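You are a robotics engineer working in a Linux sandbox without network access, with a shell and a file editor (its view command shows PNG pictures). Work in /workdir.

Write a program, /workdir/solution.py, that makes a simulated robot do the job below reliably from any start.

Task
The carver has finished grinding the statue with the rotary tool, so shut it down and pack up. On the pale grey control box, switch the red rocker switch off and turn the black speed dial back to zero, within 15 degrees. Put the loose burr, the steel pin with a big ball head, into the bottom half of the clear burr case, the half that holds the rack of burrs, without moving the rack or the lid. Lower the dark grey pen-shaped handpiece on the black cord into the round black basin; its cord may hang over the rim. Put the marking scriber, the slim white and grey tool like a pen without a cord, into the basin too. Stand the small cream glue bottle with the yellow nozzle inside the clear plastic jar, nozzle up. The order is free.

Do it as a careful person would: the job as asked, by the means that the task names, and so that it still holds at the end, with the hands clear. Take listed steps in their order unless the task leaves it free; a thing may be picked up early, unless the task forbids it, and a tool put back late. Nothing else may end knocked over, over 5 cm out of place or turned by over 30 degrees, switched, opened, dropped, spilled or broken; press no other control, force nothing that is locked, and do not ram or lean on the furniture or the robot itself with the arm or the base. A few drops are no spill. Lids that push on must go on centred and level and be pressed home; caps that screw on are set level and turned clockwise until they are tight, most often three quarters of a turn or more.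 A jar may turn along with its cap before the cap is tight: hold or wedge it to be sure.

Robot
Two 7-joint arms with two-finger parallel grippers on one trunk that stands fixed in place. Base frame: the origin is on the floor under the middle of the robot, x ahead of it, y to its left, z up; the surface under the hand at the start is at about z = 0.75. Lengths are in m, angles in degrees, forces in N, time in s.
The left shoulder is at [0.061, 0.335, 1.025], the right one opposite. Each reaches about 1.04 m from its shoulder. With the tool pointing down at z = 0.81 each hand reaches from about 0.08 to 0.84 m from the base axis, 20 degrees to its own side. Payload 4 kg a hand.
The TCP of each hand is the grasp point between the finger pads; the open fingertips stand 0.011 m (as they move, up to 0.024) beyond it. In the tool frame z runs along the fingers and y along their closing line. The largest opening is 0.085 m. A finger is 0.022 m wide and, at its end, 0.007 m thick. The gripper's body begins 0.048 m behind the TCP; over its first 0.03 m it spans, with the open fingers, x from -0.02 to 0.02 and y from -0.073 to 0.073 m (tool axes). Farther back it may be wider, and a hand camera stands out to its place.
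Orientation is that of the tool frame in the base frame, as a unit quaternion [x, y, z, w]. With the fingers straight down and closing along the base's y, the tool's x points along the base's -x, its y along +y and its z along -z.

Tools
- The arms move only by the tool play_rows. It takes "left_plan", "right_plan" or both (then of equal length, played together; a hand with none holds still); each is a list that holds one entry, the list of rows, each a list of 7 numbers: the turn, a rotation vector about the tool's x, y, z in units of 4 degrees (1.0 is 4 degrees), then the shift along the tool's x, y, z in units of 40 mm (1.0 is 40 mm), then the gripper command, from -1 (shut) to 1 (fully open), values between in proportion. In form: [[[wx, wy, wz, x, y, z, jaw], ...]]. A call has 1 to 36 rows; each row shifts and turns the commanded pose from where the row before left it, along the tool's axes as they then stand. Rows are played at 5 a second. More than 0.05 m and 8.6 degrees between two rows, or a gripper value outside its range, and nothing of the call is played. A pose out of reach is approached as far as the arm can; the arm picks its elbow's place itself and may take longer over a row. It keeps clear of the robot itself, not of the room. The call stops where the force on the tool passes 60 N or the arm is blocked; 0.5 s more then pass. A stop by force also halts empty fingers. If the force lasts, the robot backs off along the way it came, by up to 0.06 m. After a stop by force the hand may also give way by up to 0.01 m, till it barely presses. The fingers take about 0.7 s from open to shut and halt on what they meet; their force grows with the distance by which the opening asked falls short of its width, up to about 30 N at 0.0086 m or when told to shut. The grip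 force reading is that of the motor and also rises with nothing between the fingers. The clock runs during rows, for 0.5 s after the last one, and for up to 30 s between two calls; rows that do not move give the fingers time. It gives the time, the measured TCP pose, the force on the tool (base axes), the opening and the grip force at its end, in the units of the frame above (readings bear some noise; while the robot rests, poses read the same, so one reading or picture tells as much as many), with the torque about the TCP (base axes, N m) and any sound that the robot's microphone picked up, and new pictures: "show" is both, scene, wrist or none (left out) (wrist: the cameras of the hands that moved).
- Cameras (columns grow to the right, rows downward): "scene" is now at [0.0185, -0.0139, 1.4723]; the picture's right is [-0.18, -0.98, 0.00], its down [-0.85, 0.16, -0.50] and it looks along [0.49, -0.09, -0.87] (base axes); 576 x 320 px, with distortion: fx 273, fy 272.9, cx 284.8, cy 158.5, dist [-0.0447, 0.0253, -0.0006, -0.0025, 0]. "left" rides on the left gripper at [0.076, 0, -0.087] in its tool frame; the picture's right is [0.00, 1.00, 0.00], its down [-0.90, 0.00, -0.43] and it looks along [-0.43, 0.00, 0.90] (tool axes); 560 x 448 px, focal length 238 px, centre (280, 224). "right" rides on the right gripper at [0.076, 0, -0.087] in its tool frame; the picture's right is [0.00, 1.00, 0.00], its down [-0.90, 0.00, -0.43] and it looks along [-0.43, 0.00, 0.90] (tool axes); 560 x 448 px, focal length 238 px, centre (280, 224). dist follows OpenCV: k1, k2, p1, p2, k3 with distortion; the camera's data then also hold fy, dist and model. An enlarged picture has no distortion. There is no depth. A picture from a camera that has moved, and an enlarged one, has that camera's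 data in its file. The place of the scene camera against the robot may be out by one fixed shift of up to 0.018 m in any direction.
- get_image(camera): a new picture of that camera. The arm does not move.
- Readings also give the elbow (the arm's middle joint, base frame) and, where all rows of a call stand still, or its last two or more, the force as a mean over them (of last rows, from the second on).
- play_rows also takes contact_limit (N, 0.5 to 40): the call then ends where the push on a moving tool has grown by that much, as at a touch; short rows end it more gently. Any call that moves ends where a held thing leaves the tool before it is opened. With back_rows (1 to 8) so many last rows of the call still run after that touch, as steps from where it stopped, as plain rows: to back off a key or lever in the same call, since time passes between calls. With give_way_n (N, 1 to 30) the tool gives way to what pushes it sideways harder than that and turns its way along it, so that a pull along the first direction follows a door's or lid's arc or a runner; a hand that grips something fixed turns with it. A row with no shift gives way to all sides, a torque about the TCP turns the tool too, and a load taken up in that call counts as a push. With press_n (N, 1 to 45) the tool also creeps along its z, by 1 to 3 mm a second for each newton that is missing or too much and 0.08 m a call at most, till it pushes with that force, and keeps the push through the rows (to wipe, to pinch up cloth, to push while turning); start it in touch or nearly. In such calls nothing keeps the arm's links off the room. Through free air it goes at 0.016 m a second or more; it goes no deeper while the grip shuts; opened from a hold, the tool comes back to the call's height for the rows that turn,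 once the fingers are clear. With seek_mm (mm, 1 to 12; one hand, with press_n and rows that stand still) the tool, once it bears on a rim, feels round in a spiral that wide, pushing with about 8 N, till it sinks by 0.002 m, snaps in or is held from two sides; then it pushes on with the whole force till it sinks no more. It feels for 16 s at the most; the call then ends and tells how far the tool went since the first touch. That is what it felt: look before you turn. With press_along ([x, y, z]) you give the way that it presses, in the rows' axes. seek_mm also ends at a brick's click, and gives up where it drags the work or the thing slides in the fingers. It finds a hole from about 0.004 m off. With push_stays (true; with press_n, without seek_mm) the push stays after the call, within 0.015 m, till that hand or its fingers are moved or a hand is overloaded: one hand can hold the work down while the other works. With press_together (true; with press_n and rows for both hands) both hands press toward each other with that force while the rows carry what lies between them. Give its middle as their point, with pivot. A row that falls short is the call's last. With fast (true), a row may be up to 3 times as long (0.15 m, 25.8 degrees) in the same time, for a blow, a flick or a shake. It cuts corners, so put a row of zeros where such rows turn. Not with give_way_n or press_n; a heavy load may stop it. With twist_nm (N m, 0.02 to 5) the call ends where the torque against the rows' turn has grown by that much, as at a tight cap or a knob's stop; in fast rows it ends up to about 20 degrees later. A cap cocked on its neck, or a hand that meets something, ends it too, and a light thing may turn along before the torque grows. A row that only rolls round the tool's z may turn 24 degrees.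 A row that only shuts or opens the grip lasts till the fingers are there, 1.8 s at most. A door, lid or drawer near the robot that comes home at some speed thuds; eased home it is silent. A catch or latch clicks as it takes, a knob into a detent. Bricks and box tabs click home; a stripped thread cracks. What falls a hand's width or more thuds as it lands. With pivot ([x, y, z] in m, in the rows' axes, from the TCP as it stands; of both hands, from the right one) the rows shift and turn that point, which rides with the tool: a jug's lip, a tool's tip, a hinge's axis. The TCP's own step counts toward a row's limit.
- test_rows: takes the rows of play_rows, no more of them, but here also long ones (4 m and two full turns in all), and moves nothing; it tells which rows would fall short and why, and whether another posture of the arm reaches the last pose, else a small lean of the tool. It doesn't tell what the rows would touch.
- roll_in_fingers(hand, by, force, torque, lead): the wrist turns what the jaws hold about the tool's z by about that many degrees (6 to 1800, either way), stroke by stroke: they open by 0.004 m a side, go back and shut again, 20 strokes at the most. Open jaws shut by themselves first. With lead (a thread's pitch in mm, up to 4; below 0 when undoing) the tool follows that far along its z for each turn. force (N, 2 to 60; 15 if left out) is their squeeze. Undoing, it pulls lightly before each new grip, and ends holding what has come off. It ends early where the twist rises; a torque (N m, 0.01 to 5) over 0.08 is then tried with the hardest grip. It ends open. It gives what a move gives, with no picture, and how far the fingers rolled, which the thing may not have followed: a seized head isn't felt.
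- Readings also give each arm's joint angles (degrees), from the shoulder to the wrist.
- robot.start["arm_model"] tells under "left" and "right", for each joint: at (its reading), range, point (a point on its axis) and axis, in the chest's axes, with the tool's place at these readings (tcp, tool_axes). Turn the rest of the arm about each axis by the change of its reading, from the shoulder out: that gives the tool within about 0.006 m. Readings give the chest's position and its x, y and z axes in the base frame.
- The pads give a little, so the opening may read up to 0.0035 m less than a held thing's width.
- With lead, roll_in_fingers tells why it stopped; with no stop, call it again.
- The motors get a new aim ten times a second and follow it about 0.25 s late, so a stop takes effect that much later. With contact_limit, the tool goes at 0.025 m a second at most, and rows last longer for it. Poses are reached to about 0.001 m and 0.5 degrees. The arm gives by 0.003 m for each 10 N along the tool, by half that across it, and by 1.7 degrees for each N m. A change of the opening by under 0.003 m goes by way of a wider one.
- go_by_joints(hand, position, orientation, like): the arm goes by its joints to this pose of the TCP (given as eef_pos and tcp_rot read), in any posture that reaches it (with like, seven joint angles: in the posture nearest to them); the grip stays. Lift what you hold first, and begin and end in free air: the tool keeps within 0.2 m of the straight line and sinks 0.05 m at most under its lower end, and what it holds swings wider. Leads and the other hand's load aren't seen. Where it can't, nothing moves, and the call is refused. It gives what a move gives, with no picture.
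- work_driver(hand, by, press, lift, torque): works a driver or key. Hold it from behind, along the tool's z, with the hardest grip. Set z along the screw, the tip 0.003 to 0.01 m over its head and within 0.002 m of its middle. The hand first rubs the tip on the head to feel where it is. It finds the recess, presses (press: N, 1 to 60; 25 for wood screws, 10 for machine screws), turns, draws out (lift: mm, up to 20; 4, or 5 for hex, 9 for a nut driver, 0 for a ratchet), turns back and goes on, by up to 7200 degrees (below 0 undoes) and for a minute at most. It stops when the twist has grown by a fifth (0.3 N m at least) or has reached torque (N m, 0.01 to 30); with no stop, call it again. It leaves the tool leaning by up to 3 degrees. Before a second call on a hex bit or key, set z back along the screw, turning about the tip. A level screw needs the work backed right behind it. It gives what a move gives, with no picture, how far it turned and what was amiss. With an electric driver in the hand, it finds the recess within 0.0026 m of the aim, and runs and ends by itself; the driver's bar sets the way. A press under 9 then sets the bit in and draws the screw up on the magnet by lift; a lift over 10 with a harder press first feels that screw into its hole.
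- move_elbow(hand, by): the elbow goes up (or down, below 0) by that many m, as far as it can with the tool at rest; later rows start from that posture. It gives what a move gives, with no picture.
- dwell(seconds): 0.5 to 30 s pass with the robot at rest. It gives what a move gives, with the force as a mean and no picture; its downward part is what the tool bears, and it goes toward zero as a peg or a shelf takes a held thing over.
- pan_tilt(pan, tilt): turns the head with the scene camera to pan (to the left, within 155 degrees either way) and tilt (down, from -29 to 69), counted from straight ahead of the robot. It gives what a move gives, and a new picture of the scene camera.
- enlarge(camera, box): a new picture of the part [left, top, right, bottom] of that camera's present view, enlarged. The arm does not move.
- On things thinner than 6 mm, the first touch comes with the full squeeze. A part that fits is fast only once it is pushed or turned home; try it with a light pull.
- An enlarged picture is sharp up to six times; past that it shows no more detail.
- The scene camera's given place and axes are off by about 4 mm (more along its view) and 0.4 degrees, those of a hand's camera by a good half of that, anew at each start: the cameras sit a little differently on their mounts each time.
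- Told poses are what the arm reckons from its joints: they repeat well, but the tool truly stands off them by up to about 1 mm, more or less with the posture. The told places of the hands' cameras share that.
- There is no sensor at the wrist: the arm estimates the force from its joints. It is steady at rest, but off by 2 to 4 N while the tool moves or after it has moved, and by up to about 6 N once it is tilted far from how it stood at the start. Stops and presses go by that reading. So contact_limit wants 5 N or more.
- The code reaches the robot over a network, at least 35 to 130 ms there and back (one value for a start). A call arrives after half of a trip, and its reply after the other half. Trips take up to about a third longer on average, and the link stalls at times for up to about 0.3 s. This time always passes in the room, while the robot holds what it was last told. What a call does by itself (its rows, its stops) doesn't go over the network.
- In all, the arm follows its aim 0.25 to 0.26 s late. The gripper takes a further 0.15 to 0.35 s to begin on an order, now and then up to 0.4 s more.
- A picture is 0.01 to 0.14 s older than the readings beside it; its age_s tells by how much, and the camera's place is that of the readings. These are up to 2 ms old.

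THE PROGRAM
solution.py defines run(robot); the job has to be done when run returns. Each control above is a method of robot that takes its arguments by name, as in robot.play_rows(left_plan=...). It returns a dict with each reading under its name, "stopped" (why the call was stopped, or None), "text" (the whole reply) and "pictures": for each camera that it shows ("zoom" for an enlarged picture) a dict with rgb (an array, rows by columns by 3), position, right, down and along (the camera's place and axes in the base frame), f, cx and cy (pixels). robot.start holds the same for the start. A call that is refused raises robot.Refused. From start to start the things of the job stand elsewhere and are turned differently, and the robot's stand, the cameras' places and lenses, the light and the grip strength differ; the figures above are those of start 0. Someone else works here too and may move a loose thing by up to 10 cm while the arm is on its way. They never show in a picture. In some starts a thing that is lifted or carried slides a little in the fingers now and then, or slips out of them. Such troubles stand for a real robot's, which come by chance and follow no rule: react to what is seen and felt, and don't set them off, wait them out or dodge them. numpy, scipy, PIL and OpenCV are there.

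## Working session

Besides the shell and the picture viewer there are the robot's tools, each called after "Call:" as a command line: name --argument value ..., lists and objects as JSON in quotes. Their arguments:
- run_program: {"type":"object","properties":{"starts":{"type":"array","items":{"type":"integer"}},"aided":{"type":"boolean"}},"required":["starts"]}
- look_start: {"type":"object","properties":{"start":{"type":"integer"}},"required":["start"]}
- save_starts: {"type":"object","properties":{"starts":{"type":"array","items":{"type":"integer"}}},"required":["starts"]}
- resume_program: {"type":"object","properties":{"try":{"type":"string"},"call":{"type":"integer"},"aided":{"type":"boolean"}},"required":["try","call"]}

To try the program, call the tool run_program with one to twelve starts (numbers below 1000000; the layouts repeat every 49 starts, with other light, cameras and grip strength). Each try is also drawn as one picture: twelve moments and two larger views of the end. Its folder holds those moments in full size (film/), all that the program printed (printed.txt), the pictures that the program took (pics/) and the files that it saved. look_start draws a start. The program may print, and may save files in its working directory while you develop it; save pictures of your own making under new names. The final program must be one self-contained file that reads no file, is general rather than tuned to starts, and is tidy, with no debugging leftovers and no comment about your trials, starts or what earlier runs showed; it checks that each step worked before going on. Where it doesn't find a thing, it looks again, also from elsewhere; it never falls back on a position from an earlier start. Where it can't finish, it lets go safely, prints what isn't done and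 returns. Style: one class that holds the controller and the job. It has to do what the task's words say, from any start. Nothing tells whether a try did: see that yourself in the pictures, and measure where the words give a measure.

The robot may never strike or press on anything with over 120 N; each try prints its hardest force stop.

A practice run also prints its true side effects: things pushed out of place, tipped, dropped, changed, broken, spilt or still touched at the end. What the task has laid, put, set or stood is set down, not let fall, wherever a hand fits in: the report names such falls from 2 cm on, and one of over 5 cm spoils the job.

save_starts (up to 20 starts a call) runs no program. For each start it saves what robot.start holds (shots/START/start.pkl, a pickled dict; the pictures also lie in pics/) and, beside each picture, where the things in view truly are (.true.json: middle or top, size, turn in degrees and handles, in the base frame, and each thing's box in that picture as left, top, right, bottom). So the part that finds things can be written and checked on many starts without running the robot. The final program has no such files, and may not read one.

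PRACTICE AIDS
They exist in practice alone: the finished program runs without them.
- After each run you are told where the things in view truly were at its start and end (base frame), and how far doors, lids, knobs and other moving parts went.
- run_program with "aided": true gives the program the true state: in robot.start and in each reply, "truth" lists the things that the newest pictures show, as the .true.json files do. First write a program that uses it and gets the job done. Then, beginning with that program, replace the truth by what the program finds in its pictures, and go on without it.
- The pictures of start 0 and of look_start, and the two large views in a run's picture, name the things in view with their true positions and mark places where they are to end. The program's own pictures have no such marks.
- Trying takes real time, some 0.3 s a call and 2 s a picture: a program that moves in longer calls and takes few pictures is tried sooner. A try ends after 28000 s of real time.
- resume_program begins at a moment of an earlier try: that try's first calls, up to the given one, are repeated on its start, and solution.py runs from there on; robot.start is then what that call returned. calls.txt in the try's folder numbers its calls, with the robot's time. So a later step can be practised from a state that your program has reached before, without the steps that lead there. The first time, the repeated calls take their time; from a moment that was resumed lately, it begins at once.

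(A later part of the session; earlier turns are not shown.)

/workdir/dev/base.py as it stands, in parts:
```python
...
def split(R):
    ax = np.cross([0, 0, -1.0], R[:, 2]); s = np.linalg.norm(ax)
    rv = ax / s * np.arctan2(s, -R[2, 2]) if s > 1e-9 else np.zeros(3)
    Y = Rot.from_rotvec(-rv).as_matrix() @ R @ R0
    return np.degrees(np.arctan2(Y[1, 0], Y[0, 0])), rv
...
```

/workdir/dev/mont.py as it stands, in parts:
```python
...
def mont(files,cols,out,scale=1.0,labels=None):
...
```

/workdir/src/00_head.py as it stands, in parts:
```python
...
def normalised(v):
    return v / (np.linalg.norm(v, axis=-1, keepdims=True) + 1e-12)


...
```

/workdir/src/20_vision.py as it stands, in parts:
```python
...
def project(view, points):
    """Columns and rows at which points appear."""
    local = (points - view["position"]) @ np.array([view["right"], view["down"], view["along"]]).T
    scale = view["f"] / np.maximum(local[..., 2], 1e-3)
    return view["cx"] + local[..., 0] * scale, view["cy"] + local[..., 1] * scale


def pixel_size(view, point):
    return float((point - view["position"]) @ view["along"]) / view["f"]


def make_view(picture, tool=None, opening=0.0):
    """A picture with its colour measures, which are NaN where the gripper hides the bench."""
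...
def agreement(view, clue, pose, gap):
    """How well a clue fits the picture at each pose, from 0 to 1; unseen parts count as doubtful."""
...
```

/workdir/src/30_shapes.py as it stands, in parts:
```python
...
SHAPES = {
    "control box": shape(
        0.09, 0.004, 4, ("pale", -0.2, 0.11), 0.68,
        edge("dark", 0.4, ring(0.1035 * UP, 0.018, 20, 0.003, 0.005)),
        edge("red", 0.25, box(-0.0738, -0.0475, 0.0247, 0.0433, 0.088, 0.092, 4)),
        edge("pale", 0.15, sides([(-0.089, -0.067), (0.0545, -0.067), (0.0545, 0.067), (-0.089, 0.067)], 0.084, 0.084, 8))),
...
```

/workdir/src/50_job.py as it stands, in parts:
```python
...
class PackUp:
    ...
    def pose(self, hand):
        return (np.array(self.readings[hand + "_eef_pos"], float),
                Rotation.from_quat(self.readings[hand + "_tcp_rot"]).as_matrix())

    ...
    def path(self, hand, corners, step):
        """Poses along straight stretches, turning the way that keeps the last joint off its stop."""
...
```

```bash
cd /workdir && cat dev/evalv.py; cat dev/mont.py; for s in 58 94 62; do echo == $s; cut -c1-200 runs/010_start$s/log.txt | grep -v 'get_image\|enlarge' | awk '/>stow burr/{p=1} />stow scriber/{p=0} p' | grep -v '^<\|^>feel\|^>find' | head -40; done
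```

```text
import sys,time; sys.path.insert(0,'/workdir/dev')
import util; from util import mont,glob,pickle
exec(''.join(open(f).read() for f in sorted(glob.glob('/workdir/src/[0-3]*.py'))))
D=pickle.load(open('/workdir/dev/cal.pkl','rb')) if 'RAW' not in globals() else {int(d.split('start')[1]):pickle.load(open(d+'/data.pkl','rb')) for d in sorted(glob.glob('/workdir/runs/009_*'))}
NAME={'control box':'speed dial','burr':'round burr','case':'burr case_top','handpiece':'rotary handpiece','scriber':'marking scriber','bottle':'glue bottle','jar':'plastic jar','basin':'black rubber basin_top'}
def true(T,n):
    t=T[NAME[n]]; c=np.array(t.get('centre',t.get('top'))); c[2]=BENCH
    return c,{'control box':0,'burr':0,'handpiece':36,'scriber':98}.get(n,t.get('yaw',0) if n=='case' else 0)
def draw(view,shp,pose,scale=1):
    im=cv2.resize(view['rgb'][...,::-1],None,fx=scale,fy=scale,interpolation=cv2.INTER_CUBIC).copy()
    for k,c in enumerate(shp['clues']):
        rows=c['rows']; pts=pose[0]+rows[:,:3]@pose[1].T
        if 'contrast' in c:
            o=normalised(np.cross(pts-view['position'],rows[:,3:6]@pose[1].T)); e=rows[:,7:]@pose[1].T
            pts=pts+e*np.sign((o*e).sum(-1,keepdims=True))+rows[:,6:7]*o
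        for u,v in zip(*project(view,pts)):
            if abs(u)<3000 and abs(v)<3000: cv2.circle(im,(int(u*scale),int(v*scale)),1,[(0,255,0),(255,255,0),(255,0,255),(0,255,255),(255,0,0)][k%5],-1)
    return im
def clue_scores(view,shp,pose):
    g=max(0.0015,1.3*max(0.0006,1.2*pixel_size(view,pose[0])))
    return np.round([agreement(view,c,(pose[0][None],pose[1][None]),g)[0] for c in shp['clues']],2)
def calibrated():
    for s in D:
        for h in ('right','left'):
            tot=0
            for e in D[s]:
                if e['hand']==h and e['tag'] in ('A','B','C','D','hburr','hscr','hglue'): tot=tot+fingertip_fit(make_view(e['pic']),(e['P'],e['R']),e['width'])
            sh=CAMERA_SHIFTS[tot.argmax()]
            for e in D[s]:
                if e['hand']==h:
                    d=sh@np.array([e['pic'][k] for k in('right','down','along')]); e['shift']=sh
                    for p in [e['pic'],*e['zooms'].values()]: p['told']=p['position']; p['position']=p['position']+d
    pickle.dump(D,open('/workdir/dev/cal.pkl','wb'))
def V(e,n=None):
    p=e['pic'] if n is None else e['zooms'].get(NAME[n])
    return None if p is None else make_view(p,(e['P'],e['R']),e['width'])
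import sys,cv2,numpy as np
def mont(files,cols,out,scale=1.0,labels=None):
    ims=[cv2.imread(f) if isinstance(f,str) else f for f in files]
    ims=[cv2.resize(i,None,fx=scale,fy=scale,interpolation=cv2.INTER_CUBIC if scale>1 else cv2.INTER_AREA) for i in ims]
    h=max(i.shape[0] for i in ims); w=max(i.shape[1] for i in ims)
    rows=(len(ims)+cols-1)//cols
    M=np.zeros((rows*h,cols*w,3),np.uint8)
    for k,i in enumerate(ims):
        r,c=divmod(k,cols); M[r*h:r*h+i.shape[0],c*w:c*w+i.shape[1]]=i
        if labels: cv2.putText(M,str(labels[k]),(c*w+3,r*h+14),0,0.5,(0,255,255),1,cv2.LINE_AA)
    cv2.imwrite(out,M)
if __name__=='__main__':
    mont(sys.argv[4:],int(sys.argv[2]),sys.argv[1],float(sys.argv[3]),[f[-22:] for f in sys.argv[4:]])
== 58
>stow burr [259s]
  #60 t=105.2 r15 [0.3607, -0.249, 1.0491] y180 l0 F[-0.7, 0.6, -1.2] w0.085 g0.1 q[-24, 3, -41, 104, 2, 74, -17] 
  SPOT case #62 [0.84* 0.59 0.63* 0.57 0.66* z0.78*] at [0.3044, -0.1875, 0.75] h130 err [0.4, 1.5] cal [-1.6, 0.8, 3.0]
>pick burr [279s]
>hover_over burr [279s]
  #63 t=113.4 r9 [0.4936, -0.3389, 0.8865] y-178 l24 F[-0.6, 0.0, 0.4] w0.0137 g0.1 q[-17, 48, -31, 77, 19, 86, -14] 
>spot_again right burr [286s]
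  SPOT burr #65 [0.99* 0.75 0.72 0.66 0.61 z0.99*] at [0.4338, -0.3396, 0.75] h1 err [-2.2, 0.4] cal [-1.6, 0.8, 3.0]
  #66 t=116.0 r4 [0.4741, -0.3389, 0.8501] y-179 l24 F[0.4, 1.1, 1.7] w0.0137 g0.0 q[-18, 49, -32, 83, 20, 79, -16] 
  #67 t=119.5 r10 [0.4456, -0.3392, 0.7876] y-179 l24 F[0.4, 0.2, 1.0] w0.0137 g0.1 q[-18, 52, -30, 92, 22, 68, -19] 
  #68 t=121.5 r6 [0.4424, -0.3394, 0.7766] y-179 l24 F[-0.3, 0.2, 2.2] w0.0137 g0.0 q[-18, 52, -29, 93, 23, 66, -19] stopped in row 6 (right hand): the force on the tool changed by as much as was aske
  #69 t=122.9 r2 [0.4425, -0.3394, 0.7765] y-179 l24 F[-0.3, 0.4, 1.7] w0.0027 g34.8 q[-18, 52, -29, 93, 23, 66, -19] 
  #70 t=125.0 r7 [0.4423, -0.3389, 0.8619] y-179 l24 F[0.2, 0.2, -0.3] w0.0027 g34.7 q[-19, 44, -31, 90, 18, 76, -16] 
>set_down right burr [311s]
  #71 t=128.7 r15 [0.2697, -0.1957, 0.882] y120 l50 F[-0.9, 1.3, -1.3] w0.0027 g34.2 q[-58, 40, -48, 140, -33, 34, -16] 
>spot_again right case [319s]
  SPOT case #72 [0.61* 0.54 0.57 0.54* 0.58] NONE cal [-1.6, 0.8, 3.0]
  #73 t=131.3 r2 [0.2691, -0.1938, 0.8814] y120 l51 F[-1.4, 1.1, -0.9] w0.0027 g35.0 q[-58, 41, -48, 141, -33, 33, -15] 
>spot_again right case [327s]
  SPOT case #74 [0.53* 0.57 0.55 0.53 0.53] NONE cal [-1.6, 0.8, 3.0]
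  #75 t=133.8 r2 [0.2694, -0.1948, 0.8814] y120 l50 F[-0.6, 0.2, -1.3] w0.0027 g34.6 q[-58, 41, -48, 141, -33, 33, -16] 
>spot_again right case [336s]
  SPOT case #76 [0.61* 0.59 0.51 0.56 0.53] NONE cal [-1.6, 0.8, 3.0]
!set_down RuntimeError the case isn't where it was
!stow RuntimeError the case isn't where it was
>recover [339s]
>stow burr [339s]
  #77 t=139.1 r16 [0.3598, -0.2506, 1.0503] y180 l0 F[-1.6, -0.4, -0.7] w0.085 g0.0 q[-50, 7, -70, 103, 6, 74, -22]  heard: thud, thud, thud
  SPOT burr #78 [0.77 0.74 0.79 0.64 0.68] NONE cal [-1.6, 0.8, 3.0]
  #79 t=146.2 r8 [0.4401, -0.42, 1.0199] y180 l0 F[-0.6, 0.0, -0.1] w0.085 g0.1 q[-56, 23, -60, 95, 20, 74, -8] 
  SPOT burr #81 [0.91 0.74 0.74 0.92 0.79 z0.87] at [0.5058, -0.1637, 0.75] h-94 err [314.8, -163.7] cal [-1.6, 0.8, 3.0]
>pick burr [383s]
>hover_over burr [383s]
  #82 t=156.6 r18 [0.5024, -0.2196, 0.8864] y86 l24 F[-1.6, -0.1, 1.4] w0.0144 g0.1 q[-26, 36, -36, 104, -6, 44, -94] 
>spot_again right burr [401s]
  SPOT burr #85 [0.90 0.87 0.64 0.72 0.57 z0.85 z0.85] NONE cal [-1.6, 0.8, 3.0]
!hover_over RuntimeError the burr isn't where it was
!pick RuntimeError the burr isn't where it was
!stow RuntimeError the burr isn't where it was
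>recover [407s]
== 94
>stow burr [267s]
>pick burr [267s]
>hover_over burr [267s]
  #62 t=106.0 r12 [0.4434, -0.34, 0.8849] y-179 l24 F[2.4, 1.1, 1.7] w0.0148 g0.1 q[-17, 41, -27, 89, 15, 79, -12] 
>spot_again right burr [275s]
  SPOT burr #64 [0.98* 0.67 0.59 0.60* 0.59 z0.97*] at [0.3843, -0.3396, 0.75] h1 err [-1.7, 0.4] cal [-1.6, 0.4, 3.0]
  #65 t=108.2 r3 [0.4241, -0.3393, 0.8501] y-179 l24 F[1.7, 1.9, -0.1] w0.0148 g0.1 q[-18, 42, -26, 95, 16, 72, -14] 
  #66 t=111.7 r10 [0.398, -0.3395, 0.7879] y-180 l24 F[-0.2, 0.9, 2.0] w0.0148 g0.1 q[-17, 46, -25, 102, 19, 61, -17] 
  #67 t=113.7 r7 [0.3921, -0.3394, 0.7767] y-180 l24 F[1.7, 0.1, 2.3] w0.0148 g0.1 q[-17, 47, -24, 104, 19, 58, -18] stopped in row 7 (right hand): the force on the tool changed by as much as was aske
  #68 t=115.2 r2 [0.3921, -0.3394, 0.7767] y-180 l24 F[1.6, -0.8, 1.4] w0.003 g31.8 q[-17, 47, -24, 104, 19, 58, -18] 
  #69 t=117.2 r7 [0.3931, -0.3398, 0.8615] y-180 l24 F[1.0, -0.4, 0.2] w0.003 g31.8 q[-19, 38, -27, 100, 15, 70, -14] 
>set_down right burr [300s]
  #70 t=122.4 r23 [0.2241, -0.2236, 0.934] y-60 l40 F[-2.2, -0.7, 0.7] w0.003 g31.8 q[34, 18, -69, 142, 45, 73, -16] 
>spot_again right case [313s]
  SPOT case #72 [0.74* 0.65* 0.54 0.56* 0.52 z0.72*] NONE cal [-1.6, 0.4, 3.0]
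  #73 t=124.6 r2 [0.2243, -0.2235, 0.9327] y-60 l40 F[-1.1, 0.4, 1.7] w0.003 g31.8 q[35, 19, -68, 142, 45, 74, -16] 
>spot_again right case [321s]
  SPOT case #75 [0.75* 0.59 0.56 0.59* 0.55 z0.69*] NONE cal [-1.6, 0.4, 3.0]
  #76 t=126.9 r2 [0.2243, -0.2236, 0.9327] y-60 l40 F[-1.1, 1.0, 1.8] w0.003 g31.7 q[35, 19, -68, 142, 45, 74, -16] 
>spot_again right case [330s]
  SPOT case #78 [0.75* 0.59 0.64* 0.57 0.56 z0.67*] NONE cal [-1.6, 0.4, 3.0]
!set_down RuntimeError the case isn't where it was
!stow RuntimeError the case isn't where it was
>recover [335s]
>stow burr [335s]
  #79 t=133.9 r22 [0.3605, -0.2506, 1.049] y-180 l0 F[-0.5, 2.2, 1.0] w0.0851 g0.0 q[-12, 2, -27, 104, 1, 74, -15]  heard: thud, thud
  SPOT burr #82 [0.82 0.76 0.76 0.81 0.75 z0.78 z0.75] NONE cal [-1.6, 0.4, 3.0]
  #83 t=141.8 r8 [0.4399, -0.4199, 1.0195] y180 l0 F[-0.1, 0.7, 1.0] w0.0851 g0.2 q[-26, 14, -15, 96, 3, 70, 10] 
  SPOT burr #85 [0.79 0.82 0.76 0.73 0.72 z0.61] NONE cal [-1.6, 0.4, 3.0]
  #86 t=150.1 r11 [0.5188, -0.1196, 1.0395] y-180 l10 F[0.8, 0.4, -0.2] w0.0851 g0.0 q[11, 23, -24, 82, 16, 69, -38] 
  SPOT burr #90 [0.91 0.92 0.86 0.92 0.82 z0.81 z0.85 z0.84] NONE cal [-1.6, 0.4, 3.0]
  #91 t=159.5 r15 [0.3407, -0.551, 1.0511] y-180 l0 F[0.0, 0.5, 0.4] w0.0851 g0.0 q[-38, 7, 0, 98, 0, 75, 38] 
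  SPOT burr #93 [0.79 0.71 0.72 0.74 0.76 z0.67] NONE cal [-1.6, 0.4, 3.0]
  #94 t=167.4 r14 [0.6599, -0.2795, 1.0315] y180 l25 F[-0.5, 1.7, -0.2] w0.0851 g0.0 q[-2, 25, -12, 83, 11, 48, -14] 
  SPOT burr #97 [0.90 0.87 0.86 0.83 0.82 z0.82 z0.87] at [0.8776, -0.191, 0.75] h154 err [656.6, -16.0] cal [-1.6, 0.4, 3.0]
>pick burr [447s]
>hover_over burr [447s]
  #98 t=180.4 r27 [0.8202, -0.1646, 0.8865] y-26 l24 F[-0.1, 1.4, 1.0] w0.0141 g0.0 q[11, 65, -31, 36, 49, 70, 120] 
>spot_again right burr [457s]
  SPOT burr #100 [0.89 0.86 0.88 0.92 0.78 z0.88] at [0.7873, -0.1115, 0.75] h-65 err [566.3, 63.5] cal [-1.6, 0.4, 3.0]
== 62
>stow burr [264s]
>pick burr [264s]
>hover_over burr [264s]
  #59 t=106.7 r12 [0.4195, -0.3371, 0.8941] y-178 l12 F[-0.1, -0.6, 0.8] w0.0141 g0.1 q[-22, 30, -30, 104, 15, 63, -13] 
>spot_again right burr [274s]
  SPOT burr #61 [0.98* 0.65* 0.59 0.58 0.58 z0.98*] at [0.3846, -0.339, 0.75] h1 err [-1.4, 1.0] cal [1.2, -0.8, 3.0]
  #62 t=109.0 r4 [0.4112, -0.3389, 0.8545] y-178 l12 F[-0.6, 0.4, 1.3] w0.0141 g0.0 q[-21, 33, -28, 108, 17, 56, -15] 
  #63 t=112.5 r10 [0.3977, -0.3385, 0.7876] y-179 l12 F[-0.7, -0.2, 1.0] w0.0141 g0.1 q[-19, 39, -25, 114, 22, 44, -19] 
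  #64 t=114.4 r6 [0.3949, -0.3392, 0.776] y-179 l12 F[-0.1, 0.6, 0.5] w0.0141 g0.1 q[-18, 40, -24, 115, 23, 42, -20] stopped in row 6 (right hand): the force on the tool changed by as much as was aske
  #65 t=116.0 r2 [0.3949, -0.3393, 0.776] y-179 l12 F[0.2, 0.7, 0.0] w0.003 g38.2 q[-18, 40, -24, 115, 23, 42, -20] 
  #66 t=118.0 r7 [0.3956, -0.3388, 0.8615] y-179 l12 F[0.7, -1.4, -0.9] w0.003 g38.2 q[-21, 30, -28, 111, 16, 55, -15] 
>set_down right burr [299s]
  #67 t=124.9 r31 [0.3161, -0.106, 0.8816] y8 l21 F[0.1, -1.7, -0.1] w0.003 g38.0 q[16, 40, -66, 117, 56, 74, 77] 
>spot_again right case [316s]
  SPOT case #69 [0.95* 0.70* 0.58 0.58 0.50 z0.89*] at [0.283, -0.1401, 0.75] h6 err [-0.0, 2.9] cal [1.2, -0.8, 3.0]
  #70 t=127.8 r5 [0.2327, -0.0684, 0.8616] y24 l34 F[0.6, -0.3, 0.3] w0.003 g38.4 q[40, 53, -61, 106, 49, 91, 80] 
  #71 t=131.2 r9 [0.2472, -0.0997, 0.8099] y24 l34 F[-0.4, 1.2, 0.9] w0.003 g38.3 q[37, 56, -57, 113, 55, 83, 77] 
  #72 t=133.6 r9 [0.2522, -0.1109, 0.791] y24 l33 F[-0.2, 0.4, 1.7] w0.003 g38.0 q[36, 58, -55, 116, 58, 81, 75] 
  #73 t=135.1 r2 [0.2522, -0.1109, 0.7909] y24 l33 F[-0.4, 0.3, 1.3] w0.0059 g0.1 q[37, 58, -55, 116, 58, 81, 75] 
  #74 t=138.2 r12 [0.2258, -0.0499, 0.8902] y24 l33 F[0.0, -1.4, 0.3] w0.0059 g0.1 q[41, 50, -62, 102, 47, 94, 83] 
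>after burr [348s]
  #75 t=145.4 r33 [0.2425, -0.1392, 0.9603] y180 l0 F[-0.2, 1.7, 0.1] w0.0599 g0.0 q[17, 2, -29, 123, 1, 56, -47] 
>spot_again right case [360s]
  SPOT case #77 [0.90* 0.64 0.61* 0.67* 0.51 z0.91*] at [0.282, -0.142, 0.75] h7 err [-1.0, 1.0] cal [1.2, -0.8, 3.0]
```

```bash
cd /workdir && cat > dev/seen.py <<'EOF'
import sys,time; sys.path.insert(0,'/workdir/dev')
import util; from util import mont,glob,pickle
exec(''.join(open(f).read() for f in sorted(glob.glob('/workdir/src/[0-4]*.py'))))
NAME={'control box':'speed dial','burr':'round burr','case':'burr case_top','handpiece':'rotary handpiece','scriber':'marking scriber','bottle':'glue bottle','fallen bottle':'glue bottle','jar':'plastic jar','basin':'black rubber basin_top'}
def load(run,s=None):
    out=[]
    for d in sorted(glob.glob(f'/workdir/runs/{run}_start{s if s is not None else "*"}')):
        try: L=pickle.load(open(d+'/seen.pkl','rb'))
        except Exception: continue
        for e in L: e['s']=int(d.split('start')[1]); e['run']=run; out.append(e)
    return out
def V(e,k='pic'):
    return make_view(e[k],e['tool'],e['width'])
def tpos(e,n=None):
    t=e['truth'].get(NAME[n or e['name']])
    return None if t is None else np.array(t.get('centre',t.get('top')))
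def draw(view,shp,pose,scale=1):
    im=cv2.resize(view['rgb'][...,::-1],None,fx=scale,fy=scale,interpolation=cv2.INTER_CUBIC).copy()
    for k,c in enumerate(shp['clues']):
        rows=c['rows']; pts=pose[0]+rows[:,:3]@pose[1].T
        if 'contrast' in c:
            o=normalised(np.cross(pts-view['position'],rows[:,3:6]@pose[1].T)); e=rows[:,7:]@pose[1].T
            pts=pts+e*np.sign((o*e).sum(-1,keepdims=True))+rows[:,6:7]*o
        for u,v in zip(*project(view,pts)):
            if abs(u)<3000 and abs(v)<3000: cv2.circle(im,(int(u*scale),int(v*scale)),1,[(0,255,0),(255,255,0),(255,0,255),(0,255,255),(255,0,0)][k%5],-1)
    return im
def clue_scores(view,shp,pose):
    g=max(0.0015,1.3*max(0.0006,1.2*pixel_size(view,pose[0])))
    return np.round([agreement(view,c,(pose[0][None],pose[1][None]),g)[0] for c in shp['clues']],2)
EOF
cat > dev/v1.py <<'EOF'
from seen import *
E=load('010'); ims=[];lab=[]
for s,n in [(49,113),(58,72),(94,72)]:
    e=[e for e in E if e['s']==s and e['n']==n][0]
    v=V(e); pose=e['places'][e['name']]
    ims.append(draw(v,SHAPES[e['name']],pose,1.4)); lab.append(f"{s} {clue_scores(v,SHAPES[e['name']],pose)}")
e=[e for e in E if e['s']==58 and e['name']=='burr' and e['n']==81][0]
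ims.append(draw(V(e,'zoom'),SHAPES['burr'],e['found'],1.4)); lab.append('false burr')
mont(ims,2,'/workdir/view/a.png',1,lab)
EOF
cd dev && python3 v1.py
```

```text
(no output)
```

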